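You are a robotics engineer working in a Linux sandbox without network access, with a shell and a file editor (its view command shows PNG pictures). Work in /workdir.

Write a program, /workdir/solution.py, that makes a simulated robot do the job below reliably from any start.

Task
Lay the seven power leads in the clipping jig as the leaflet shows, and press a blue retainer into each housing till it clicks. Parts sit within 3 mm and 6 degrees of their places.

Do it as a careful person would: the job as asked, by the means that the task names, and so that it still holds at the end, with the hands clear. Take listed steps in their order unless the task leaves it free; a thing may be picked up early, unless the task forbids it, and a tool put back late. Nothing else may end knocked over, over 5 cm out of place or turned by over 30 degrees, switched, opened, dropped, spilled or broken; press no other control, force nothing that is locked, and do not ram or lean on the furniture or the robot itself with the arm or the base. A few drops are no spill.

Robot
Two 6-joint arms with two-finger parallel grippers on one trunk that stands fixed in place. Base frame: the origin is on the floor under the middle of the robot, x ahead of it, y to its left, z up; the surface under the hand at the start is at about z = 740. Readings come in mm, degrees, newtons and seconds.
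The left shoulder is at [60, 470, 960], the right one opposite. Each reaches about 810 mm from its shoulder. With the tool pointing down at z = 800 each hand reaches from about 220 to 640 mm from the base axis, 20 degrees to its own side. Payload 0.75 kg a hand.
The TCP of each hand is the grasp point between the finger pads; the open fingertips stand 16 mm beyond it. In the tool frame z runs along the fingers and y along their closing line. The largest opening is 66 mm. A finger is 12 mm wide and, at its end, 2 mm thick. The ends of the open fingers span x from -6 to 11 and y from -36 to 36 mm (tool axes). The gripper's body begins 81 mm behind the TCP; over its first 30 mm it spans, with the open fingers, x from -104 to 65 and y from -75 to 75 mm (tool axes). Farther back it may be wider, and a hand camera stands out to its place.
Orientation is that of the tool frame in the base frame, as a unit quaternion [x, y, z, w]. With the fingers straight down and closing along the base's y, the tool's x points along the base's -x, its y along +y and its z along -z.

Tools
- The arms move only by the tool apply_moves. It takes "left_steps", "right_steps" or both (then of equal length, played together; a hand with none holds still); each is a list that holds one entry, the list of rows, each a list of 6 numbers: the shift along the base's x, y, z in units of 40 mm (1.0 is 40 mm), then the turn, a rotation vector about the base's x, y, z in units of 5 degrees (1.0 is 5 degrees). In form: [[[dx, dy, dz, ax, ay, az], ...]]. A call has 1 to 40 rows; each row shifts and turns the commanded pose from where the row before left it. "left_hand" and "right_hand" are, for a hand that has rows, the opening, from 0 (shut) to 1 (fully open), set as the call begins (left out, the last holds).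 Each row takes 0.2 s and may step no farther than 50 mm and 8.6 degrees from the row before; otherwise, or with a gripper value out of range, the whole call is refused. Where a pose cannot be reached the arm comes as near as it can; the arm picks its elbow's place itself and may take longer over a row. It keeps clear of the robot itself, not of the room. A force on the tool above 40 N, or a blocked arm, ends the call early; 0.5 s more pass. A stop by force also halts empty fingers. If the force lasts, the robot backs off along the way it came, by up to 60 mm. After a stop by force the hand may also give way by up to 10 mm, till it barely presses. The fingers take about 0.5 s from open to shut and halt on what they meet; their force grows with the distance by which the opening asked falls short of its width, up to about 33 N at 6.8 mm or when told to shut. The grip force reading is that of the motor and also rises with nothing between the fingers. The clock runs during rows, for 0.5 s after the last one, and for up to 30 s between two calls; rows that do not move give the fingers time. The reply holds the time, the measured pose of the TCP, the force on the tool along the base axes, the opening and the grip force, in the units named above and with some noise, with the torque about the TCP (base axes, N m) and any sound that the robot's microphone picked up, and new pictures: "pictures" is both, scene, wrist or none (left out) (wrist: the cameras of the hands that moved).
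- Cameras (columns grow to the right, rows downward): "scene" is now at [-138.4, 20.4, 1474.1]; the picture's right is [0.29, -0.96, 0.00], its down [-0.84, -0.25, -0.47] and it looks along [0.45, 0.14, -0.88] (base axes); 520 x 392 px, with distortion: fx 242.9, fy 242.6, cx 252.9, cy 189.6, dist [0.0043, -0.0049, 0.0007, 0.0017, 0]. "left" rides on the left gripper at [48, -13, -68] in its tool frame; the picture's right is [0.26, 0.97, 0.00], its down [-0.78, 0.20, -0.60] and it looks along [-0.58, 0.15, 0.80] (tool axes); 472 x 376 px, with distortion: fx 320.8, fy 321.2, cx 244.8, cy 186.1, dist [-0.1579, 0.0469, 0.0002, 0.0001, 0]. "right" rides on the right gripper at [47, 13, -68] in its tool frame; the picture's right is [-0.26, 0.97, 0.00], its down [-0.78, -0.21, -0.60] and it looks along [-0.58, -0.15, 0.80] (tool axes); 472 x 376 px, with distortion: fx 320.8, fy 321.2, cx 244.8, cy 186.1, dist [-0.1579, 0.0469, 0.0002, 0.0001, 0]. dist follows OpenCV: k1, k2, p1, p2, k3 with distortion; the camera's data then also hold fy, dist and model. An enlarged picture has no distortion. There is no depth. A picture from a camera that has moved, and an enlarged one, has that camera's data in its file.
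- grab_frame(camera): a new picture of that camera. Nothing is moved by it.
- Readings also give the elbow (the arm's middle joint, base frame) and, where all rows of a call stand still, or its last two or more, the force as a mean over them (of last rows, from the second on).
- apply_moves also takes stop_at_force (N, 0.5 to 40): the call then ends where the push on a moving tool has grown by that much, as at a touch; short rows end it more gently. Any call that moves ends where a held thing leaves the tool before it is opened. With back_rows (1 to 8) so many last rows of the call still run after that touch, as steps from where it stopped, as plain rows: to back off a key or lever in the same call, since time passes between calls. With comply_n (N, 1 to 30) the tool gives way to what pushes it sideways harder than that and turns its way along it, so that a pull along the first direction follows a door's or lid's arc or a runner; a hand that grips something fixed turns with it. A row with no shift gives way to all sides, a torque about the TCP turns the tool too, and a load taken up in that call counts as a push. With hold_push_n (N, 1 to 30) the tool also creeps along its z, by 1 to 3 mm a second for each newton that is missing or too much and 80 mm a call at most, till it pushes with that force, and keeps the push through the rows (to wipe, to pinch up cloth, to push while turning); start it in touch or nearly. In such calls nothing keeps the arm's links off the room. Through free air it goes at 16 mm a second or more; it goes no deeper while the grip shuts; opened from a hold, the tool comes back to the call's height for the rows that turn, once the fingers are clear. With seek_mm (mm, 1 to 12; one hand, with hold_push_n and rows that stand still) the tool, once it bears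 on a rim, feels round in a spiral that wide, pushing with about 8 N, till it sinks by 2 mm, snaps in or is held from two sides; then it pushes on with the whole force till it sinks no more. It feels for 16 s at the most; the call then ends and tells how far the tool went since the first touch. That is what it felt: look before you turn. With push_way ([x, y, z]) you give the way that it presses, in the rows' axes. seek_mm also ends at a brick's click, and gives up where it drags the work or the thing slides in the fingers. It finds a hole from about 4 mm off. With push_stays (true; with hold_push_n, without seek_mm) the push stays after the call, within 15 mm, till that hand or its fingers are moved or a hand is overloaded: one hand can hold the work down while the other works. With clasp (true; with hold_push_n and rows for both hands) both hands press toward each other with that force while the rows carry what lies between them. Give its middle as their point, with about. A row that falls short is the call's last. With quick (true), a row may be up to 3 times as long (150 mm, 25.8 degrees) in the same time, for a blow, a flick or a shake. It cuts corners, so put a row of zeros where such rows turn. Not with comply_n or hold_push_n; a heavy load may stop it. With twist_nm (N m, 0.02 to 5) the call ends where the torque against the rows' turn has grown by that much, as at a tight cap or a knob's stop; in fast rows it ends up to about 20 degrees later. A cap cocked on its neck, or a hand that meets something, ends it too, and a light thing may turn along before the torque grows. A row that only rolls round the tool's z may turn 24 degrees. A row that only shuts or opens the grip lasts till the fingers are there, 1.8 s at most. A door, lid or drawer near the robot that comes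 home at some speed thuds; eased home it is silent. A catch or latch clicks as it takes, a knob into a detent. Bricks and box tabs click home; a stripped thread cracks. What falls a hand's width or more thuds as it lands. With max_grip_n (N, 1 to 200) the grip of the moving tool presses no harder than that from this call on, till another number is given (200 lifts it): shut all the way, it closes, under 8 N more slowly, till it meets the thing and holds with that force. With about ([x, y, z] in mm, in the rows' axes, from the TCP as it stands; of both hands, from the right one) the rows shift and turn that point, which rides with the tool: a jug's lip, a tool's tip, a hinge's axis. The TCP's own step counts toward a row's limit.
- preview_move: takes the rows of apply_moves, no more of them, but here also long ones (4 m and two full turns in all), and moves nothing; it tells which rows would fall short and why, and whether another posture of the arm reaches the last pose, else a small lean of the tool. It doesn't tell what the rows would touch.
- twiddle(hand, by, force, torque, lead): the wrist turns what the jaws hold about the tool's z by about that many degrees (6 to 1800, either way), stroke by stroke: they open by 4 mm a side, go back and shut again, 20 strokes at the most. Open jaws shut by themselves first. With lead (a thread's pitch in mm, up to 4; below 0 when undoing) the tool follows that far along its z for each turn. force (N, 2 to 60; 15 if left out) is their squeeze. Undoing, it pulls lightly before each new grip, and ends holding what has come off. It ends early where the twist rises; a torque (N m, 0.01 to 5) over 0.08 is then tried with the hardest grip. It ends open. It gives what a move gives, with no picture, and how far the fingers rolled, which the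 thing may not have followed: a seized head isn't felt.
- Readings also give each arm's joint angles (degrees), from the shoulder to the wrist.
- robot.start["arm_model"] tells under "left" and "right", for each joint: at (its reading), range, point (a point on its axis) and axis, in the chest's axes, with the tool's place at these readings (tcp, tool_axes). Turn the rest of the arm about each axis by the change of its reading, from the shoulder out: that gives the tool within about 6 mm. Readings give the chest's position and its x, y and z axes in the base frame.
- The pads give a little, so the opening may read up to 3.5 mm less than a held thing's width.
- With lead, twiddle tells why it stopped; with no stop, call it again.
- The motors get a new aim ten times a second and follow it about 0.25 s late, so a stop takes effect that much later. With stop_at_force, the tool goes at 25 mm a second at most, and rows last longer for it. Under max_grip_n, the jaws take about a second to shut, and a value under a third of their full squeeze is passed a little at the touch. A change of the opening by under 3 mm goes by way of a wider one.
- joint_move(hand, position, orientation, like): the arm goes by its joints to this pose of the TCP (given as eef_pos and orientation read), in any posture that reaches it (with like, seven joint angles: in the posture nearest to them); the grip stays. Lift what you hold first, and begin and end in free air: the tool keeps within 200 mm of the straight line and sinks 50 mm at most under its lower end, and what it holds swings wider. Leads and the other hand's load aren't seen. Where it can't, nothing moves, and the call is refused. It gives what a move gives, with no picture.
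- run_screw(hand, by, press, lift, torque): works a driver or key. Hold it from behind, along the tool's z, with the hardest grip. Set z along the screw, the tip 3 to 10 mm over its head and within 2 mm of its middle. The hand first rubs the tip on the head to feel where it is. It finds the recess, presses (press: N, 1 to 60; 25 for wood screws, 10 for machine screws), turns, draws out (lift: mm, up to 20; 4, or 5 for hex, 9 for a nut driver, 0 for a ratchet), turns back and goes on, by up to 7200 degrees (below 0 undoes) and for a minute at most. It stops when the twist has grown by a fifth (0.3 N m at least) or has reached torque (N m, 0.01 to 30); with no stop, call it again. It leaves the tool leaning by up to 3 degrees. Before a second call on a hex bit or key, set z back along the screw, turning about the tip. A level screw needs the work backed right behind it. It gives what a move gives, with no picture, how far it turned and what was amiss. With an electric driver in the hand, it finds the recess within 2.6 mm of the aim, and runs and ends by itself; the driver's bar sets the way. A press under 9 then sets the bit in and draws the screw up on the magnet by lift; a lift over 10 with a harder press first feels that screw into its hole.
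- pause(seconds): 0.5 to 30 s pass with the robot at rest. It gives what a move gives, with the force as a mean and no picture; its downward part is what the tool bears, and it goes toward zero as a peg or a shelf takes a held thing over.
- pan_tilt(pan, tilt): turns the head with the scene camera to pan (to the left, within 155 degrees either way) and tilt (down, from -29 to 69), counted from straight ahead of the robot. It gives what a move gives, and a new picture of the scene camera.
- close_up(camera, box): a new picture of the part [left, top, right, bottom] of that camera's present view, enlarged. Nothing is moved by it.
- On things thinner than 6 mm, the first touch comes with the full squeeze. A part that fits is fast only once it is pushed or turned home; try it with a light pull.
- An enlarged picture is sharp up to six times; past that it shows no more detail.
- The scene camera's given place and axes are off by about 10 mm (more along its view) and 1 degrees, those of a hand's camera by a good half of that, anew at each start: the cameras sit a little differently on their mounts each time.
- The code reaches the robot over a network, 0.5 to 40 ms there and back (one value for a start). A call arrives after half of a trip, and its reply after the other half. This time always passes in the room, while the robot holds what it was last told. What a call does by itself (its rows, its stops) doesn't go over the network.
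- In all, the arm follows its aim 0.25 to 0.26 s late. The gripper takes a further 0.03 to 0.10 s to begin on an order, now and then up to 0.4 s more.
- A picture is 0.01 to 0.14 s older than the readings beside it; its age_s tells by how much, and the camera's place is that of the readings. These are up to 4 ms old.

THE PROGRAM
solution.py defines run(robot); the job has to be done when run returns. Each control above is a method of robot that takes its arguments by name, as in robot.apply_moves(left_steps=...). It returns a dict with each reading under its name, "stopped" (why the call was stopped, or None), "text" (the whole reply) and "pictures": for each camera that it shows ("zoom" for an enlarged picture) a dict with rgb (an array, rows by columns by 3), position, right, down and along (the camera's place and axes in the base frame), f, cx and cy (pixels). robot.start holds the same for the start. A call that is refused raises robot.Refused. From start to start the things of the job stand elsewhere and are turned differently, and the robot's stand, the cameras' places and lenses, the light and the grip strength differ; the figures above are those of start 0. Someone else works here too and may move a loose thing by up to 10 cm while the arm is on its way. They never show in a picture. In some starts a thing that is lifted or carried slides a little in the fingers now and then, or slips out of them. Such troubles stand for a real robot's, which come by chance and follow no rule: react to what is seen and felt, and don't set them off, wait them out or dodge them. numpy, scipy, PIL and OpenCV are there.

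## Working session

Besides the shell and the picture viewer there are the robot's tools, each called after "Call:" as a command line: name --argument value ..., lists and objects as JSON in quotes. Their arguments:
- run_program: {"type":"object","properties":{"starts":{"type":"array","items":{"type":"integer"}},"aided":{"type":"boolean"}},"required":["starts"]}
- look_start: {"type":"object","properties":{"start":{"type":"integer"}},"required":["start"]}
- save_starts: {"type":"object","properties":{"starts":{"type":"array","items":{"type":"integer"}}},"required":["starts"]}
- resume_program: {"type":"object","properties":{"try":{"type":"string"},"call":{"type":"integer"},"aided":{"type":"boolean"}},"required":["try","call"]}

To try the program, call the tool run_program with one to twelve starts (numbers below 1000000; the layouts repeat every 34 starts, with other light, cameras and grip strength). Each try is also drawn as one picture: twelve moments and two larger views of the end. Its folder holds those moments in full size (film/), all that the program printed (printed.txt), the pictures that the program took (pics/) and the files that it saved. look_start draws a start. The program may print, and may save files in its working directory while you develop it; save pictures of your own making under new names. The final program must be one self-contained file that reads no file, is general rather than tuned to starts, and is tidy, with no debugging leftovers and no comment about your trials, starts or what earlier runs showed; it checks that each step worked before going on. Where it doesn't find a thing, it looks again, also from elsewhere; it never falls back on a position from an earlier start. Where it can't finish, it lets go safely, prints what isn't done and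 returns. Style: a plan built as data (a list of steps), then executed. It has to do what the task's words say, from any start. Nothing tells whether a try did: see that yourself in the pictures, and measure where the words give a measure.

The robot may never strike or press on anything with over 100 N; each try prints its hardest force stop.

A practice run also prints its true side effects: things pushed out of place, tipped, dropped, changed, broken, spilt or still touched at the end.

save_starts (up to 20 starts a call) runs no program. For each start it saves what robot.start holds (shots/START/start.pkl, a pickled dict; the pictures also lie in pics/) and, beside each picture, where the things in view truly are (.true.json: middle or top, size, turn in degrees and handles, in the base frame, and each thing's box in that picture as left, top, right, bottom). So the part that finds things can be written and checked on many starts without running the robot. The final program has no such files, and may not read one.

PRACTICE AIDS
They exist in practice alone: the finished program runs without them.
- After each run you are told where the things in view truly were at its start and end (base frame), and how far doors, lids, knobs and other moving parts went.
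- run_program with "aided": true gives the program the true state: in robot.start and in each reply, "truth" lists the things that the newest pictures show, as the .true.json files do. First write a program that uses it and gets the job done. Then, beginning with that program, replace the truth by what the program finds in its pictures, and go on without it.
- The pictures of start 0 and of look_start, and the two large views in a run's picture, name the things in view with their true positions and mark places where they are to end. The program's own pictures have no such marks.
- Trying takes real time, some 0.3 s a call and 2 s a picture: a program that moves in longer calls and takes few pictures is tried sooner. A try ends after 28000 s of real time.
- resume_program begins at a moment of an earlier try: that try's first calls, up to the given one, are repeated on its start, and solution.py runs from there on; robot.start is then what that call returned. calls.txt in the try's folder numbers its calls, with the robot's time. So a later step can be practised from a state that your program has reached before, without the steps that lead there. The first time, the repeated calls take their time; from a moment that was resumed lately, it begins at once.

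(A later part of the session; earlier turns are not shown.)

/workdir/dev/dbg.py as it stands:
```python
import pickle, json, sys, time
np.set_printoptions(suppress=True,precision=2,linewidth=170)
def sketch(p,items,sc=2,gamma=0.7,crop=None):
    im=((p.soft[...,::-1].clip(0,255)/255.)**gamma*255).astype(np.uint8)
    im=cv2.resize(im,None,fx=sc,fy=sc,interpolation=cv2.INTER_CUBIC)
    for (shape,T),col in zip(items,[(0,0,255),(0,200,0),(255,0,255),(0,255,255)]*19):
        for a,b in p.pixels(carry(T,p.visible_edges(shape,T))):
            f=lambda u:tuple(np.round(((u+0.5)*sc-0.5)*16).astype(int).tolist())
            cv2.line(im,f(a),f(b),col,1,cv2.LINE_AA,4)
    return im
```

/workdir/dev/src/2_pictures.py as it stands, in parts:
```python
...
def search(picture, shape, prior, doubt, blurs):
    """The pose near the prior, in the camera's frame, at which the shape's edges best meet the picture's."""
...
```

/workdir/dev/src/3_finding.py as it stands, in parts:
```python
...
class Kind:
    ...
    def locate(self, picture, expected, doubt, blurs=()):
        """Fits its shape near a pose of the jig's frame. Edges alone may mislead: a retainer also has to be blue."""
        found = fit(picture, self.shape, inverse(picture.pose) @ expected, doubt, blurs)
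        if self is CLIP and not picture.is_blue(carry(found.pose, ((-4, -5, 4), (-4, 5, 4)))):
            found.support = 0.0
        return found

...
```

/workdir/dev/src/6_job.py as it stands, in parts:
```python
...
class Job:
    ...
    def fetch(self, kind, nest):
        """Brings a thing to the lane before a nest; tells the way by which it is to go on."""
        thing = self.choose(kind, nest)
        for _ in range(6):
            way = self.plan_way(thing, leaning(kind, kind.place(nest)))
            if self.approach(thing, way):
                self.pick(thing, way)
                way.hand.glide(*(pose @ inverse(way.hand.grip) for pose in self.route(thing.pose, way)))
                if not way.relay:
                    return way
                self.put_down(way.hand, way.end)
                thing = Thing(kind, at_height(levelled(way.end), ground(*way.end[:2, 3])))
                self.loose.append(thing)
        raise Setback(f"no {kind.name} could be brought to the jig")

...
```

View /tmp/m.png

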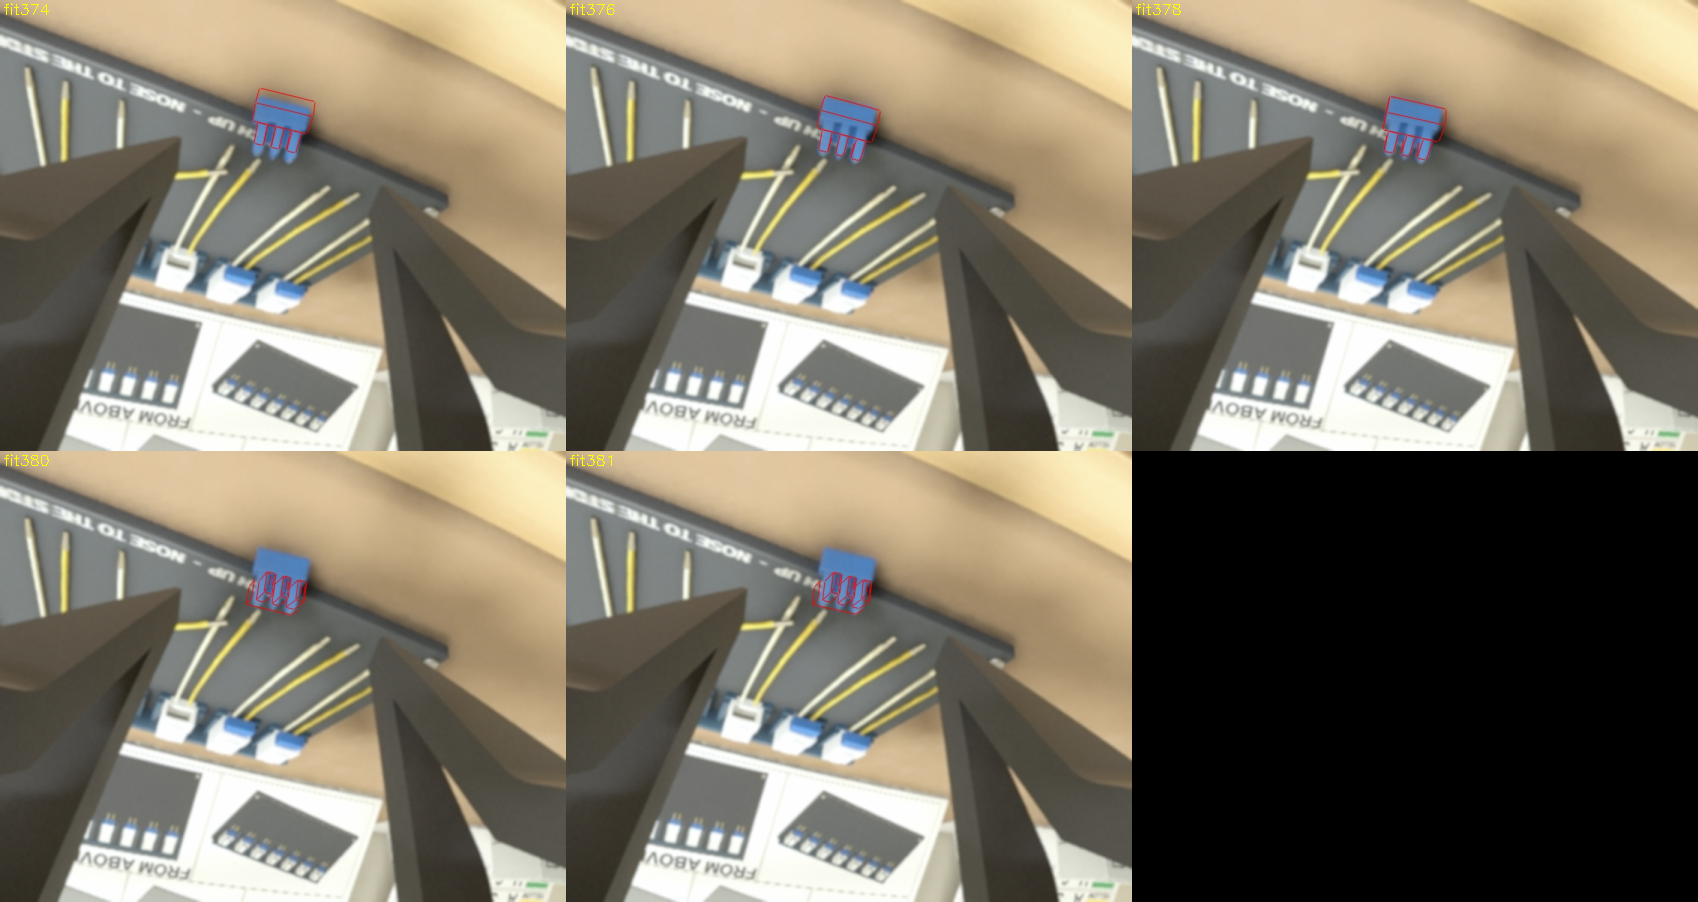

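```bash
cd /workdir/runs/027_start48; grep -v 'sight\|examined' /tmp/l48 | cut -c1-110 | sed 's/approach/ap/; s/retainer/r/g' | head -90; ls pics | grep png | tail -3;  ls fit*.jpg | wc -l
```

```text
 357.4 !! DROP fetch r [-173. -173. 27. 0. 0. 5.]
 366.8 ap left r [-159. -172. 2. 0. 0. 0.] cost 0.0 grasp [ 0. -25. 0.] skew 0 end [ -36. -120. 6
 374.0 spotted [-153.69 -172.47 -7.66 -0.02 0.09 -0.27] True
 384.1 !! DROP fetch r [-125. -149. 27. -0. 0. -0.]
 393.5 ap right r [-133. -187. 2. 0. 0. 24.] cost 2.0 grasp [ 0. -30. 0.] skew 0 end [ -36. -120.
 400.7 spotted [-128.28 -185.51 -9.63 -0.12 0.3 27.02] True
 432.3 ap left r [-226. -164. 2. 0. 0. 13.] cost 1.0 grasp [ 0. -20. 0.] skew 0 end [-36. -80. 6.
 442.3 spotted [-227.17 -165.36 3.05 0.19 -0.57 14.26] True
 474.0 ap left r [-235. -126. 2. 0. 0. 15.] cost 7.0 grasp [ 0. -10. 0.] skew 0 end [-36. -40. 6.
 480.0 spotted [-234.95 -125.93 2.61 0.27 -0.21 15.21] True
 491.3 !! DROP fetch r [-167. -86. 27. 0. -0. 8.]
 499.5 ap left r [-243. -86. 2. 0. 0. 15.] cost 8.0 grasp [ 0. -3. 0.] skew 0 end [-36. -40. 6. 0
 505.9 spotted [-243.98 -85.85 2.47 0.25 0.05 12.55] True
 520.0 !! DROP insert r [-71. -40. 9. 0. -0. 0.]
 529.6 ap right r [-206. -64. 2. 0. 0. 139.] cost 55.5 grasp [ 0. -55. 0.] skew -8 end [ -63. -22
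 538.9 spotted [-208.69 -62.66 -8.27 0.54 0.08 141.28] True
clip: the right hand does not get to its place
 556.7 ap right r [-206. -64. 2. 0. 0. 139.] cost 55.5 grasp [ 0. -55. 0.] skew -8 end [ -63. -22
 565.7 spotted [-208.77 -62.55 -8.16 0.57 0.07 141.25] True
clip: the right hand does not get to its place
 584.0 ap left r [-252. -46. 2. 0. 0. 15.] cost 8.3 grasp [ 0. -3. 0.] skew 0 end [-36. 0. 6. 0. 
 590.3 spotted [-252.63 -46.92 2.26 0.25 0.07 15.31] True
 601.2 !! DROP fetch r [-125. -11. 28. 0. 0. 3.]
 609.6 ap left r [-67. -28. 0. 0. 0. -86.] cost 0.0 grasp [ 0. -25. 0.] skew 0 end [-36. 0. 6. 0.
 615.2 spotted [-69.53 -32.58 -0.08 -10.86 -0.87 6.92] False
 615.2 ap left r [-70. -33. -0. -11. -1. 7.] cost 0.0 grasp [ 0. -25. 0.] skew 0 end [-36. 0. 6. 
 621.9 spotted [-66.19 -29.65 0.67 -9.65 -4.69 6.35] True
 651.1 ap left r [-261. -6. 2. 0. 0. 11.] cost 9.0 grasp [0. 4. 0.] skew 0 end [-36. 40. 6. 0. 0.
 657.1 spotted [-261.4 -7.56 2.41 0.14 -0.54 11.51] True
 690.0 ap left r [-269. 32. 2. 0. 0. 13.] cost 9.0 grasp [0. 4. 0.] skew 0 end [-36. 80. 6. 0. 0.
 695.9 spotted [-270.33 31.66 2.37 0.18 -0.54 16.08] True
 709.9 !! DROP insert r [-80. 81. 16. 0. -1. -0.]
 719.0 ap left r [-77. 81. 0. 0. 0. 90.] cost 5.8 grasp [ 0. -20. 0.] skew 0 end [-36. 80. 6. 0. 
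 724.8 spotted [-80.81 81.95 3.14 0.27 -0.12 0.31] False
 724.8 ap left r [-81. 82. 3. 0. -0. 0.] cost 0.0 grasp [ 0. -25. 0.] skew 0 end [-36. 80. 6. 0. 
 730.4 spotted [-79.06 80.81 3.13 0.07 -0.14 0.08] True
 739.2 !! DROP fetch r [-83. 81. 28. -0. 0. 0.]
 749.1 ap left r [-82. 83. 0. 0. 0. -4.] cost 0.0 grasp [ 0. -25. 0.] skew 0 end [-36. 80. 6. 0. 
 753.9 spotted [-84.2 82.07 3.26 -0.34 0.01 0.91] True
 765.4 !! DROP insert r [-67. 81. 7. -0. 0. -0.]
 775.1 ap left r [-62. 83. 0. 0. 0. -4.] cost 0.0 grasp [ 0. -25. 0.] skew 0 end [-36. 80. 6. 0. 
 779.8 spotted [-64.85 81.46 2.76 0.09 0.07 -1.8 ] True
 788.9 !! DROP fetch r [-84. 81. 27. 0. 0. -1.]
 797.8 ap left r [-80. 81. 0. 0. 0. 94.] cost 8.0 grasp [ 0. -3. 0.] skew 0 end [-36. 120. 6. 0. 
 803.5 spotted [-83.75 82.13 1.25 0.47 0.14 -1.11] False
 803.5 ap left r [-84. 82. 1. 0. 0. -1.] cost 0.0 grasp [ 0. -25. 0.] skew 0 end [-36. 120. 6. 0.
 808.9 spotted [-81.97 81.36 1.86 0.15 0.02 -0.84] True
 818.3 !! DROP fetch r [-87. 95. 27. 0. 0. -1.]
 826.9 ap left r [-85. 100. 0. 0. 0. 4.] cost 0.0 grasp [ 0. -25. 0.] skew 0 end [-36. 120. 6. 0.
 831.7 spotted [-84.96 99.14 -0.66 -0.15 0.14 5.76] True
clip: the fingers did not close on the r
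 845.0 ap left r [-58. 104. 0. 0. 0. 178.] cost 30.7 grasp [0. 4. 0.] skew 8 end [-36. 120. 6. 0.
 851.7 spotted [ -58.28 104.83 -0.85 0.19 0.41 -177.41] True
clip: the left hand's camera does not show the jig
 949.3 ap left r [-51. 106. 0. 0. 0. -71.] cost 0.0 grasp [ 0. -25. 0.] skew 0 end [-36. 120. 6. 
 955.8 spotted [ -53.22 98.58 -0.04 1.64 12.75 -169.62] False
 955.8 ap left r [ -53. 99. -0. 2. 13. -170.] cost 8.0 grasp [ 0. -3. 0.] skew 0 end [-36. 120. 6
 961.2 spotted [ -58.29 100.65 -0.84 0.12 0.45 -167.93] True
clip: something is in the left hand's way
 970.3 ap right r [-206. -64. 2. 0. 0. 139.] cost 55.5 grasp [ 0. -55. 0.] skew -8 end [ -63. -22
 978.0 spotted [-208.76 -62.46 -8.32 0.53 0.08 141.31] False
 978.0 ap right r [-209. -62. -8. 1. 0. 141.] cost 65.7 grasp [ 0. -55. 0.] skew -8 end [ -63. -2
 987.0 spotted [-208.65 -61.91 -8.04 0.48 0.02 141.39] True
clip: the right hand does not get to its place
1000.8 ap right r [-206. -64. 2. 0. 0. 139.] cost 55.5 grasp [ 0. -55. 0.] skew -8 end [ -63. -22
1008.5 spotted [-208.64 -62.34 -8.09 0.46 0.09 141.27] True
clip: something is in the right hand's way
1021.7 ap right r [-206. -64. 2. 0. 0. 139.] cost 55.5 grasp [ 0. -55. 0.] skew -8 end [ -63. -22
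1029.7 spotted [-208.81 -62.53 -8.33 0.52 0.05 141.25] True
clip: something is in the right hand's way
1045.9 ap right r [-206. -64. 2. 0. 0. 139.] cost 55.5 grasp [ 0. -55. 0.] skew -8 end [ -63. -22
1054.2 spotted [-208.78 -62.36 -8.42 0.47 0.08 141.21] True
clip: something is in the right hand's way
1067.0 ap right r [-206. -64. 2. 0. 0. 139.] cost 55.5 grasp [ 0. -55. 0.] skew -8 end [ -63. -22
1075.1 spotted [-209.17 -62.39 -8.23 0.58 0.09 141.26] True
clip: something is in the right hand's way
1088.2 ap right r [-206. -64. 2. 0. 0. 139.] cost 55.5 grasp [ 0. -55. 0.] skew -8 end [ -63. -22
1095.8 spotted [-208.77 -62.42 -8.33 0.58 0.09 141.22] True
clip: the right hand does not get to its place
1114.3 ap right r [-206. -64. 2. 0. 0. 139.] cost 55.5 grasp [ 0. -55. 0.] skew -8 end [ -63. -22
1122.0 spotted [-208.78 -62.42 -8.39 0.52 0.11 141.18] True
clip: the right hand does not get to its place
1139.7 ap right r [-206. -64. 2. 0. 0. 139.] cost 55.5 grasp [ 0. -55. 0.] skew -8 end [ -63. -22
1147.2 spotted [-208.54 -62.36 -8.08 0.56 0.06 141.25] False
1147.2 ap right r [-209. -62. -8. 1. 0. 141.] cost 65.6 grasp [ 0. -55. 0.] skew -8 end [ -63. -2
1155.9 spotted [-208.76 -61.87 -8.12 0.51 -0.02 141.39] True
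clip: something is in the right hand's way
1171.4 ap left r [-52. 106. 0. 0. 0. -71.] cost 0.0 grasp [ 0. -25. 0.] skew 0 end [-36. 120. 6. 
1177.9 spotted [ -53.28 98.88 0.16 1.22 13.16 -170.49] False
1177.9 ap left r [ -53. 99. 0. 1. 13. -170.] cost 8.0 grasp [ 0. -3. 0.] skew 0 end [-36. 120. 6.
997_scene.png
998_zoom.png
999_zoom.png
857
```

```bash
cd /workdir/runs/027_start48; grep 'sight retainer' /tmp/l48 | sed -n '20,60p' | cut -c1-140 | awk 'NR%3==0'; grep -B8 -A3 'did not close' printed.txt | cut -c1-150 | head -14;  grep -B12 'does not show the jig' printed.txt | cut -c1-150 | head -16; ls pics | grep png | sort -n | tail -12 | tr '\n' ' '
```

```text
 730.4 sight retainer 0.92(-76,81,0)
 775.1 sight retainer 0.88(-206,-64,139) 0.83(-62,83,-4)
 803.5 sight retainer 0.95(-84,83,0)
 831.7 sight retainer 0.96(-86,99,6)
 943.9 sight retainer 0.88(-206,-64,139) 0.75(-51,106,-71)
 970.3 sight retainer 0.88(-206,-64,139) 0.76(-52,106,-71)
1000.8 sight retainer 0.88(-206,-64,139) 0.76(-52,106,-71)
1029.7 sight retainer
1067.0 sight retainer 0.88(-206,-64,139) 0.76(-52,106,-71)
1095.8 sight retainer
1139.7 sight retainer 0.88(-206,-64,139) 0.76(-52,106,-71)
1165.9 sight retainer 0.88(-206,-64,139) 0.76(-52,106,-71)
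1192.2 sight retainer 0.88(-206,-64,139) 0.76(-52,106,-71)
 831.7    measured [-84.96  99.14  -0.66  -0.15   0.14   5.76]
 831.7    spotted [-84.96  99.14  -0.66  -0.15   0.14   5.76] True
 834.4   mv l tip [-98.7  97.2  16.3] err [ 0.2 -0.6  0.1] b [-0.9  0.4 -0.5] F [-4.  3.  2.] w 30.0
 834.4    fit#325 call 756 ret sup 0.90/81 d [-0.73  0.19 -0.17  0.23  0.1   0.05] chi 0.5
 834.4    fit#326 call 756 ret sup 0.99/81 d [ 0.42  0.05 -0.15 -0.04  0.41  0.08] chi 0.8
 834.4    measured [-85.29  99.35  -0.98  -0.06   0.41   5.88]
 836.3   mv l tip [-91.7  97.    3.3] err [ 1.2 -1.6  0.5] b [-0.8  0.1 -0.4] F [-4.  3.  2.] w 30.0
 837.0   mv l tip [-92.7  98.7   1.7] err [ 0.2  0.1 -0.6] b [-0.2 -0.8 -0.2] F [-0. -1.  3.] w 30.0
clip: the fingers did not close on the retainer
 838.6 recover call 759
 841.8   mv l tip [-110.2   98.8   39.3] err [-0.1  2.2  0.9] b [-0.1 -0.7 -0.5] F [ 4. -2. -6.] w 33.9
 841.8 clip 3 call 761
 915.9   nudge [ 2.  -0.  -0.2] tip [-70.6 119.    8.9] F [-7.  2.  1.] held [-59.6 120.    6.5  -0.2  -1.1  -0.1]
 916.6   nudge [ 2.   0.6 -0.3] tip [-69.3 119.    7.6] F [-7.  3.  2.] held [-58.3 120.    5.2  -0.2  -1.   -0.1]
 917.3   nudge [2.  0.6 0.5] tip [-66.9 120.6   7.7] F [-7.  3.  2.] held [-55.9 121.6   5.4  -0.2  -1.1  -0. ]
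 918.0   nudge [ 2.  -0.4  0.4] tip [-65.  119.6   8.3] F [-8.  3.  3.] held [-54.  120.5   6.   -0.2  -1.1  -0.1]
 918.8   nudge [2.  0.2 0.1] tip [-62.9 120.5   8. ] F [-7.  3.  2.] held [-51.9 121.5   5.7  -0.2  -1.1  -0.1]
 919.5   nudge [ 2.  -0.3  0.2] tip [-62.3 120.2   8.1] F [-8.  4.  2.] held [-51.3 121.2   5.7  -0.1  -0.8  -0.2]
 920.2   nudge [ 2.  -0.1  0.2] tip [-62.  120.1   7.8] F [-9.  4.  2.] held [-51.1 121.1   5.4  -0.   -0.5  -0.2]
 921.9   mv l tip [-89.  120.7  12.5] err [ 0.2  1.7 -0.3] b [-1.  -0.7  0.1] F [ 8. -3. -4.] w 19.3 held [-78.1 121.7  10.    0.3   0.    0.2]
 923.2   mv l tip [-74.7 116.8   8.5] err [-0.6 -1.3 -0.4] b [-0.9  0.3 -0.1] F [-6.  3.  2.] w 19.3 held [-63.8 117.9   5.9   0.2   0.3   0.2]
 923.2    fit#351 call 852 jig sup 0.60/77 d [ 0.01 -0.13 -0.04 -0.02 -0.02 -0.01] chi 0.5
 923.2    fit#352 call 852 hou sup 0.33/6 d [-0.01  0.02 -0.   -0.   -0.    0.01] chi 0.0
 923.2    fit#353 call 852 hou sup 0.00/0 d [0. 0. 0. 0. 0. 0.] chi 0.0
clip: the left hand's camera does not show the jig
1483_zoom.png 1484_zoom.png 1485_zoom.png 1486_zoom.png 1487_zoom.png 1491_left.png 1492_zoom.png 1496_left.png 1497_zoom.png 1501_left.png 1502_zoom.png 1504_zoom.png 
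```

```bash
cd /workdir/runs; for f in 02[0-5]_*/printed.txt; do python3 - $f <<'E'
import sys,re,numpy as np
t=open(sys.argv[1]).read().splitlines();out=[]
for i,l in enumerate(t):
    m=re.search(r'approach \w+ (\w+) \[(.*?)\]',l)
    if not m: continue
    a=np.array(m.group(2).split(),float)
    for k in t[i+1:i+60]:
        if 'not where' in k: out.append('%s %s %s missing'%(l[:6],m.group(1),a[:2]));break
        s=re.search(r'spotted \[(.*?)\]',k)
        if s:
            b=np.array(s.group(1).split(),float)
            if np.linalg.norm((a-b)[:2])>11 or abs(a[5]-b[5])>12: out.append('%s %s %s->%s'%(l[:6],m.group(1),a[[0,1,5]],b[[0,1,5]].round()))
            break
if out: print(sys.argv[1][:11],*out[:4],sep=' | ')
E
done
```

```text
020_start13 |  395.3 retainer [-271.  111.    7.]->[-270.  122.    6.] |  400.4 retainer [-276.  150.   11.]->[-275.  162.   11.] |  519.8 retainer [-275.  162.   11.]->[-274.  148.   10.]
021_start1/ |  524.0 retainer [-255.  192.   15.]->[-256.  205.   12.]
021_start3/ |  456.3 retainer [-231.  -50.   -2.]->[-232.  -37.   -7.] |  492.2 retainer [-221.   31.   -5.]->[-221.   46.   -8.] |  527.2 retainer [-216.   69.    2.]->[-216.   84.   -3.]
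021_start4/ |  128.6 lead [ -42. -178.] missing |  142.3 lead [ -42. -178.] missing |  153.5 lead [ -42. -178.] missing |  164.7 lead [  84. -217.] missing
022_start11 |   37.1 lead [ 57. 229.] missing |   49.4 lead [ -6. 168.] missing |   59.1 lead [-133.  248.] missing |   73.2 lead [ -58. -180.] missing
022_start12 |  407.4 retainer [-252.  110.    4.]->[-255.  121.    7.] |  449.0 retainer [-248.   69.    8.]->[-250.   80.    8.] |  485.9 retainer [-243.   30.    9.]->[-247.   43.    6.] |  522.2 retainer [-239.  -10.    0.]->[-244.    7.    1.]
022_start17 |  377.5 retainer [-225. -110.   -2.]->[-226.  -96.   -1.] |  417.3 retainer [-223.  -70.    0.]->[-223.  -51.    2.] |  459.6 retainer [-222.  -30.    0.]->[-222.  -14.   -1.] |  497.0 retainer [-220.   10.    0.]->[-219.   28.    2.]
023_start42 |  373.9 lead [-34.  -8.   6.]->[ -9.  20. -90.]
023_start8/ |  410.3 retainer [-213.  -24.   -4.]->[-211.   -9.   78.]
024_start10 |  395.0 lead [-33.  41.] missing
024_start34 |  949.4 lead [-33.  39.] missing |  963.6 lead [-33.  39.] missing
024_start36 |  856.8 lead [-36.  40.] missing
024_start38 |  162.1 lead [-35.  42.] missing |  172.7 lead [-35.  42.] missing |  186.4 lead [-35.  42.] missing
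025_start45 |  192.6 lead [ -99. -266.] missing
025_start76 |  378.3 retainer [-220.  -24.   -4.]->[-221.  -29.   85.] |  388.7 retainer [-221.  -29.   85.]->[-221.   -7.    0.] |  400.7 retainer [-221.   -7.    0.]->[-213.   18.   -5.] |  467.3 retainer [-216.   17.   -6.]->[-209.   -7.   85.]
025_start8/ |  376.0 retainer [-213.  -25.] missing
```

```bash
cd /workdir; ls; ls dev dev/src; wc -l dev/src/*; cat dev/build.sh; cat dev/ev.sh
```

```text
dev
pics
runs
shots
solution.py
start0
dev:
build.sh
calfing.py
calshape.py
calshape2.py
dbg.py
e1.py
e2.py
ed.py
ev.sh
hooks.py
kin.py
lagfit.py
lagplot.py
lib0.py
mont.py
plot.py
replay.py
shapes.py
src
src_v1
src_v2
src_v3
src_v4
src_v5
stiff.py
t_blue.py
t_burnt.py
t_first.py
t_plan.py
t_reach.py
t_scene.py
t_sides.py
t_slide.py
t_spot.py
t_survey.py
t_wrist.py
top.py
vis.py
x_drop.py
x_lean.py
x_short.py
x_slip.py

dev/src:
1_geometry.py
2_pictures.py
3_finding.py
4_arm.py
5_ways.py
6_job.py
  188 dev/src/1_geometry.py
  154 dev/src/2_pictures.py
  195 dev/src/3_finding.py
  383 dev/src/4_arm.py
   90 dev/src/5_ways.py
  483 dev/src/6_job.py
 1493 total
#!/bin/bash
cd /workdir/dev
if [ "$1" = final ]; then cat src/*.py > ../solution.py; else cat src/*.py dbg.py hooks.py $1 > ../solution.py; fi
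python3 -c "
import ast;ast.parse(open('/workdir/solution.py').read())"
#!/bin/bash
# events of runs: ev.sh RUNNUMBER [max lines]
for d in /workdir/runs/$1_*; do echo "== $(basename $d) snaps $(grep -c 'heard snap' $d/printed.txt) relays $(grep -c RELAY $d/printed.txt)"; grep -E '^[a-z_]+: |!!|EXPECTED| press |False|Trace|Error|not done' $d/printed.txt | grep -v 'heard snap' | cut -c1-150 | head -${2:-14}; done
```

```bash
cd /workdir/dev; cat src/1_*.py src/2_*.py
```

```text
"""Lays seven power leads in the clipping jig and presses a retainer into each housing.

Lengths are in millimetres, angles in degrees, poses are 4 x 4 matrices. Places are kept in
the jig's frame: its origin lies on the plate, at the foot of the stop bar, in the middle
nest; x points away from the robot and z up.
"""
from contextlib import suppress
from dataclasses import dataclass
from itertools import cycle, product

import cv2
import numpy as np
from scipy.optimize import linear_sum_assignment
from scipy.spatial import ConvexHull
from scipy.spatial.transform import Rotation


class Setback(Exception):
    """A step went wrong in a way that a fresh attempt may cure."""


# ---------------------------------------------------------------- rigid motions

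def frame(rotation=np.eye(3), place=(0, 0, 0)):
    pose = np.eye(4)
    pose[:3, :3], pose[:3, 3] = rotation, place
    return pose


def shift(x=0, y=0, z=0):
    return frame(place=(x, y, z))


def turn(axis, angle):
    i, j = {"x": (1, 2), "y": (2, 0), "z": (0, 1)}[axis]
    cos, sin = np.cos(np.radians(angle)), np.sin(np.radians(angle))
    pose = np.eye(4)
    pose[i, i], pose[i, j], pose[j, i], pose[j, j] = cos, -sin, sin, cos
    return pose


def inverse(pose):
    return frame(pose[:3, :3].T, -pose[:3, :3].T @ pose[:3, 3])


def carry(pose, points):
    return np.asarray(points, float) @ pose[:3, :3].T + pose[:3, 3]


def motion(change):
    """The pose for a shift and a rotation vector."""
    return frame(Rotation.from_rotvec(change[3:], degrees=True).as_matrix(), change[:3])


def difference(start, end):
    """The shift and the rotation vector that lead from start to end, in the axes of start."""
    pose = inverse(start) @ end
    return np.r_[pose[:3, 3], Rotation.from_matrix(pose[:3, :3]).as_rotvec(degrees=True)]


def heading(pose):
    return np.degrees(np.arctan2(pose[1, 0], pose[0, 0]))


def distance(first, second):
    return np.linalg.norm(first[:3, 3] - second[:3, 3])


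def slopes(function, at):
    """The Jacobian of a vector function."""
    middle = function(at)
    return np.stack([(function(at + step) - middle) / 0.01 for step in np.eye(len(at)) * 0.01], 1)


def spread(*deviations):
    """The covariance of independent errors."""
    return np.diag(np.square(np.array(deviations, float)))


# ---------------------------------------------------------------- shapes

class Shape:
    """A union of convex parts, with its sharp edges cut into short pieces."""

    def __init__(self, parts, piece=3.0):
        self.parts = [np.asarray(part, float) for part in parts]
        faces = [np.unique(ConvexHull(part).equations.round(6) + 0.0, axis=0) for part in self.parts]
        most = max(map(len, faces))
        self.faces = np.array([np.resize(planes, (most, 4)) for planes in faces])
        corners = np.vstack(self.parts)
        self.middle = (corners.min(0) + corners.max(0)) / 2
        edges = []
        for part, planes in zip(self.parts, faces):
            on = np.abs(part @ planes[:, :3].T + planes[:, 3]) < 1e-3
            for i, j in zip(*np.triu_indices(len(part), 1)):
                length = np.linalg.norm(part[i] - part[j])
                if (on[i] & on[j]).sum() >= 2 and length > 1.4:
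                    count = max(1, round(length / (piece if length < 100 else 3 * piece)))
                    edges += pieces(part[i], part[j], count, 0.4 / length, 1 - 0.4 / length)
        self.edges = self.sharp(np.array(edges))

    def sharp(self, edges):
        """Drops the edges that are doubled, buried or lie within a flat face."""
        middles, along = edges.mean(1), edges[:, 1] - edges[:, 0]
        first = np.cross(along, (0.31, 0.52, 0.79))
        first, second = (v / np.linalg.norm(v, axis=1)[:, None] for v in (first, np.cross(along, first)))
        filled = sum(self.contains(middles + 0.03 * (np.cos(a) * first + np.sin(a) * second))
                     for a in np.arange(72) * np.pi / 36)
        single = np.isin(np.arange(len(edges)), np.unique(middles.round(2), axis=0, return_index=True)[1])
        return edges[single & (np.abs(filled - 36) > 2) & (filled < 70)]

    def contains(self, points, margin=0.0):
        return (self.faces[..., :3] @ points.T + self.faces[..., 3:] < margin).all(1).any(0)

    def hides(self, points, eye, margin=-0.02):
        outside = self.faces[..., :3] @ points.T + self.faces[..., 3:] - margin
        rate = self.faces[..., :3] @ (eye - points).T
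        crossing = -outside / np.where(rate == 0, 1e-9, rate)
        enters = np.where(rate < 0, crossing, 0).max(1).clip(0)
        leaves = np.where(rate >= 0, crossing, 1).min(1).clip(None, 1)
        return (leaves > enters).any(0)


def pieces(start, end, count, first, last):
    points = start + np.linspace(first, last, count + 1)[:, None] * (end - start)
    return list(zip(points[:-1], points[1:]))


def block(x, y, z):
    return np.array(list(product(x, y, z)), float)


def jig_shape():
    parts = [block((0, 7.3), (-136.9, 136.9), (0, 14.5)), block(PLATE_X, PLATE_Y, (TABLE, 0))]
    rail = ((11.35, 0), (16, 0), (16, 7.33), (13.15, 7.33), (11.35, 4.83))
    hook = ((-37, 0), (-41, 0), (-41, 4.3), (-38.6, 4.3), (-37, 2.22))
    for nest, side in product(NESTS, (-1, 1)):
        middle = nest * NEST_PITCH
        parts.append([(x, middle + side * y, z) for x in (-37, 0) for y, z in rail])
        parts.append([(x, middle + side * y, z) for y in (8.6, 16) for x, z in hook])
    return Shape(parts)


def housing_shape():
    """The origin is the middle of the rear face's lower edge; x points to the nose."""
    return Shape([block((0, 13.2), (-11, 11), (0, 5.7)), block((0, 13.2), (-11, 11), (14.9, 16.75)),
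                  block((0, 13.2), (-11, -8.5), (5.7, 14.9)), block((0, 13.2), (8.5, 11), (5.7, 14.9)),
                  block((13.2, 35.7), (-10, 10), (0, 16.75)), block((6.8, 11.55), (-4.75, 4.75), (16.75, 20.2)),
                  block((11.55, 32), (-3.2, 3.2), (16.75, 18.8))])


def retainer_shape():
    """The origin lies under the middle of the body's front face; x points along the prongs."""
    prongs = [np.vstack([block((0, 10.9), (a, b), (-0.1, 8.1)), block((PRONGS[0],), (a + 1.1, b - 1.1), (1.8, 6.2))])
              for a, b in ((-8, -4.5), (-1.5, 1.5), (4.5, 8))]
    return Shape([block((HEEL[0], 0), (-10, 10), (0.05, 7.95))] + prongs, piece=2.5)


def finger_shape(side):
    """One finger in the tool's axes, with its pad at y = 0; its edges are those of its outline."""
    corners = np.array([(4.84, 0, 16), (-4.84, 0, 16), (4.84, 1.46, 16), (-4.84, 1.46, 16), (-30.6, 7, -56),
                        (-30.6, 33, -56), (19.4, 33, -56), (30.6, 7, -56)]) * (1, side, 1) - (0, 0.26 * side, 0)
    shape = Shape([corners], piece=30)
    shape.edges = np.array(pieces(corners[0], corners[1], 4, 0.1, 0.9) + pieces(corners[1], corners[4], 9, 0.025, 0.5)
                           + pieces(corners[2], corners[6], 7, 0.025, 0.375))
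    return shape


NESTS, NEST_PITCH = range(-3, 4), 40
PLATE_X, PLATE_Y = (-169.7, 8), (-140.3, 140.3)
TABLE, REST = -8.0, 2.0             # heights of the table and of the retainers' rest
TABLE_IN_BASE = 740
PRONGS, HEEL = np.array([12.6, 0, 4]), np.array([-8.5, 0, 4])       # the middles of a retainer's two ends
JIG, HOUSING, RETAINER = jig_shape(), housing_shape(), retainer_shape()
FINGERS = {side: finger_shape(side) for side in (-1, 1)}
TIP, TIP_HALF_WIDTH = 16, 4.84      # the fingertips' place along the tool's z, and their extent along its x
FULL_OPENING = 66
SEATED = shift(z=6.3)               # a retainer that is home, in its housing's frame


def nest_pose(nest):
    return shift(-36.2, nest * NEST_PITCH)


def ground(x, y):
    on_plate = PLATE_X[0] < x < PLATE_X[1] and PLATE_Y[0] < y < PLATE_Y[1]
    return 0.0 if on_plate else TABLE


# ---------------------------------------------------------------- fitting shapes to pictures

class Picture:
    """A camera's picture. `pose` is the camera's pose in the jig's frame, once that is known."""

    def __init__(self, data):
        self.soft = cv2.GaussianBlur(data["rgb"].astype(np.float32), (0, 0), 0.7)
        self.size = np.array(self.soft.shape[1::-1])
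        self.focal = np.array([data["f"], data.get("fy", data["f"])])
        self.centre = np.array([data["cx"], data["cy"]])
        self.distortion = data.get("dist", (0, 0, 0, 0, 0))
        axes = Rotation.from_matrix(np.array([data["right"], data["down"], data["along"]]).T)
        self.pose = frame(axes.as_matrix(), data["position"])
        self.screens = []           # (shape, pose in the camera's frame) of what stands in the line of sight
        self.grain = 1              # the factor for all tolerances in pixels

    def pixels(self, points):
        depth = np.maximum(points[..., 2], 1e-3)
        x, y = points[..., 0] / depth, points[..., 1] / depth
        k1, k2, p1, p2, k3 = self.distortion
        r2 = np.minimum(x * x + y * y, 3)
        gain = 1 + r2 * (k1 + r2 * (k2 + r2 * k3))
        bent = [x * gain + 2 * p1 * x * y + p2 * (r2 + 2 * x * x), y * gain + p1 * (r2 + 2 * y * y) + 2 * p2 * x * y]
        return np.stack(bent, -1) * self.focal + self.centre

    def holds(self, pixels, margin=3):
        return ((pixels > margin) & (pixels < self.size - 1 - margin)).all(-1)

    def shows(self, points, screens):
        """Which points, given in the camera's frame, are in the picture and behind none of the screens."""
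        seen = self.holds(self.pixels(points)) & (points[:, 2] > 10)
        for shape, pose in screens:
            back = inverse(pose)
            seen[seen] = ~shape.hides(carry(back, points[seen]), back[:3, 3], 0.6)
        return seen

    def colours(self, pixels):
        return cv2.remap(self.soft, pixels.astype(np.float32), None, cv2.INTER_LINEAR, borderMode=cv2.BORDER_REPLICATE)

    def is_blue(self, points):
        red, green, blue = self.colours(self.pixels(points[None]))[0].T
        return ((blue > 1.18 * green) & (blue > 1.35 * red)).all()

    def visible_edges(self, shape, pose):
        screens = [(other, at) for other, at in self.screens if other is not shape or distance(at, pose) > 12]
        ends = self.pixels(carry(pose, shape.edges))
        edges = shape.edges[np.linalg.norm(ends[:, 1] - ends[:, 0], axis=1) > 1.5]
        for end in (0, 1):
            edges = edges[self.shows(carry(pose, edges[:, end]), screens)]
            edges = edges[~shape.hides(edges[:, end], inverse(pose)[:3, 3])]
        return edges

    def match(self, ends, reach):
        """For edges given in pixels: their normals, the way to the best contrast in reach, and its weight."""
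        along = ends[:, 1] - ends[:, 0]
        normals = along[:, ::-1] * (-1, 1) / np.linalg.norm(along, axis=1)[:, None]
        offsets = np.arange(-reach - 1, reach + 1.01, 0.5)
        points = (ends[:, 0, None, None] + np.linspace(0.05, 0.95, 7)[:, None, None] * along[:, None, None]
                  + offsets[:, None] * normals[:, None, None])
        colours = self.colours(points.reshape(-1, len(offsets), 2)).reshape(len(ends), 7, -1, 3).mean(1)
        contrast = np.linalg.norm(colours[:, 2:] - colours[:, :-2], axis=2) / (colours.mean((1, 2))[:, None] + 30)
        before, here, after, offsets = contrast[:, :-2], contrast[:, 1:-1], contrast[:, 2:], offsets[2:-2]
        weights = np.where((here >= before) & (here > after) & (here > 0.012), here / (here + 0.05), 0)
        best = np.arange(len(ends)), (weights * np.exp(-(offsets / reach) ** 2)).argmax(1)
        bend = np.minimum(before[best] - 2 * here[best] + after[best], -1e-9)
        ways = offsets[best[1]] + 0.25 * (before[best] - after[best]) / bend
        return normals, np.where(weights[best] > 0, ways, 0), weights[best]

    def direction_maps(self, blur):
        """For twelve directions, how much edge of that direction lies near each pixel."""
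        image = cv2.GaussianBlur(self.soft, (0, 0), 0.6 + blur / 8)
        gx, gy = cv2.Sobel(image, cv2.CV_32F, 1, 0) / 8, cv2.Sobel(image, cv2.CV_32F, 0, 1) / 8
        xx, xy, yy = (gx * gx).sum(2), (gx * gy).sum(2), (gy * gy).sum(2)
        contrast = np.sqrt(xx + yy) / (cv2.GaussianBlur(image.mean(2), (0, 0), 6) + 30)
        strength, direction = contrast / (contrast + 0.03), 0.5 * np.arctan2(2 * xy, xx - yy)
        maps = [strength * np.square(np.square(np.square(np.cos(direction - k * np.pi / 12)))) for k in range(12)]
        return np.array([cv2.GaussianBlur(cv2.dilate(m, disc(blur)), (0, 0), blur / 2) for m in maps])


def disc(diameter):
    return cv2.getStructuringElement(cv2.MORPH_ELLIPSE, (diameter | 1, diameter | 1))


def search(picture, shape, prior, doubt, blurs):
    """The pose near the prior, in the camera's frame, at which the shape's edges best meet the picture's."""
    edges = picture.visible_edges(shape, prior)
    if len(edges) < 6:
        return prior
    edges = edges[np.linspace(0, len(edges) - 1, min(len(edges), 160)).astype(int)]
    along = np.diff(picture.pixels(carry(prior, edges)), axis=1)[:, 0]
    directions = np.rint(np.arctan2(along[:, 0], -along[:, 1]) * 12 / np.pi).astype(int) % 12
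    random, count = np.random.default_rng(0), 2500
    scale = np.linalg.cholesky(doubt).T
    swarm = np.vstack([np.zeros(6), random.normal(size=(2 * count, 6))])
    for blur in blurs:
        maps = picture.direction_maps(round(blur * picture.grain))
        blank = maps.mean()
        for _ in range(3):
            changes = swarm @ scale
            rotations = prior[:3, :3] @ Rotation.from_rotvec(changes[:, 3:], degrees=True).as_matrix()
            points = edges.mean(1) @ rotations.transpose(0, 2, 1) + carry(prior, changes[:, :3])[:, None]
            pixels = np.rint(picture.pixels(points.astype(np.float32))).astype(int)
            inside = picture.holds(pixels, 0)
            pixels *= inside[..., None]
            scores = np.where(inside, maps[directions, pixels[..., 1], pixels[..., 0]], blank).mean(1)
            elite = swarm[np.argsort(0.002 * np.square(swarm).sum(1) - scores)[:count // 50]]
            a, b, c = elite[random.integers(len(elite), size=(3, count))]
            swarm = np.vstack([elite, a + random.uniform(0, 0.8, (count, 1)) * (b - c)
                               + random.normal(size=(count, 6)) * 0.01 * blur])
    return prior @ motion(swarm[0] @ scale)


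@dataclass
class Fit:
    pose: np.ndarray        # in the camera's frame
    change: np.ndarray      # from the prior to that pose
    doubt: np.ndarray       # its covariance
    support: float = 0.0    # the share of the visible edges that the picture bears out
    edges: int = 0
    surprise: float = 0.0   # the square of the change, in standard deviations

    def holds(self, least):
        return self.support >= least and self.edges >= 15

    @property
    def merit(self):
        """The support, less what chance may add to it where the edges are few or the pose is far-fetched."""
        return self.support - self.edges ** -0.5 - 0.01 * self.surprise if self.holds(0) else 0.0


def fit(picture, shape, prior, doubt, blurs=(), reaches=(5, 3, 2, 2), start=None):
    """Fits a shape to the picture's edges; prior and doubt tell where it is expected in the camera's frame."""
    around = (prior, doubt) if start is None else (start, doubt / 4)
    pose = search(picture, shape, *around, blurs) if blurs else prior
    certainty = np.linalg.inv(doubt)
    for reach in np.rint(np.array(reaches) * picture.grain):
        edges = picture.visible_edges(shape, pose)
        if len(edges) < 6:
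            return Fit(prior, np.zeros(6), doubt)
        normals, ways, weights = picture.match(picture.pixels(carry(pose, edges)), reach)
        jacobian = slopes(lambda c: (picture.pixels(carry(pose @ motion(c), edges.mean(1))) * normals).sum(1),
                          np.zeros(6))
        pull, step = certainty @ difference(prior, pose), np.zeros(6)
        for share in (0.8, 0.55, 0.4, 0.3, 0.28, 0.28):
            trust = weights / (1 + np.square((ways - jacobian @ step) / max(0.6, share * reach))) ** 2
            covariance = np.linalg.inv(jacobian.T @ (jacobian * trust[:, None]) + certainty)
            step = covariance @ (jacobian.T @ (trust * ways) - pull)
        pose = pose @ motion(step)
    borne_out = (weights > 0) & (np.abs(ways - jacobian @ step) < 1.2 * picture.grain)
    in_glare = picture.colours(picture.pixels(carry(pose, edges))).min((1, 2)) > 240
    support = np.average(borne_out, weights=np.where(in_glare & ~borne_out, 0.25, 1))
    change = difference(prior, pose)
    return Fit(pose, change, covariance, support, len(edges), change @ certainty @ change)
```

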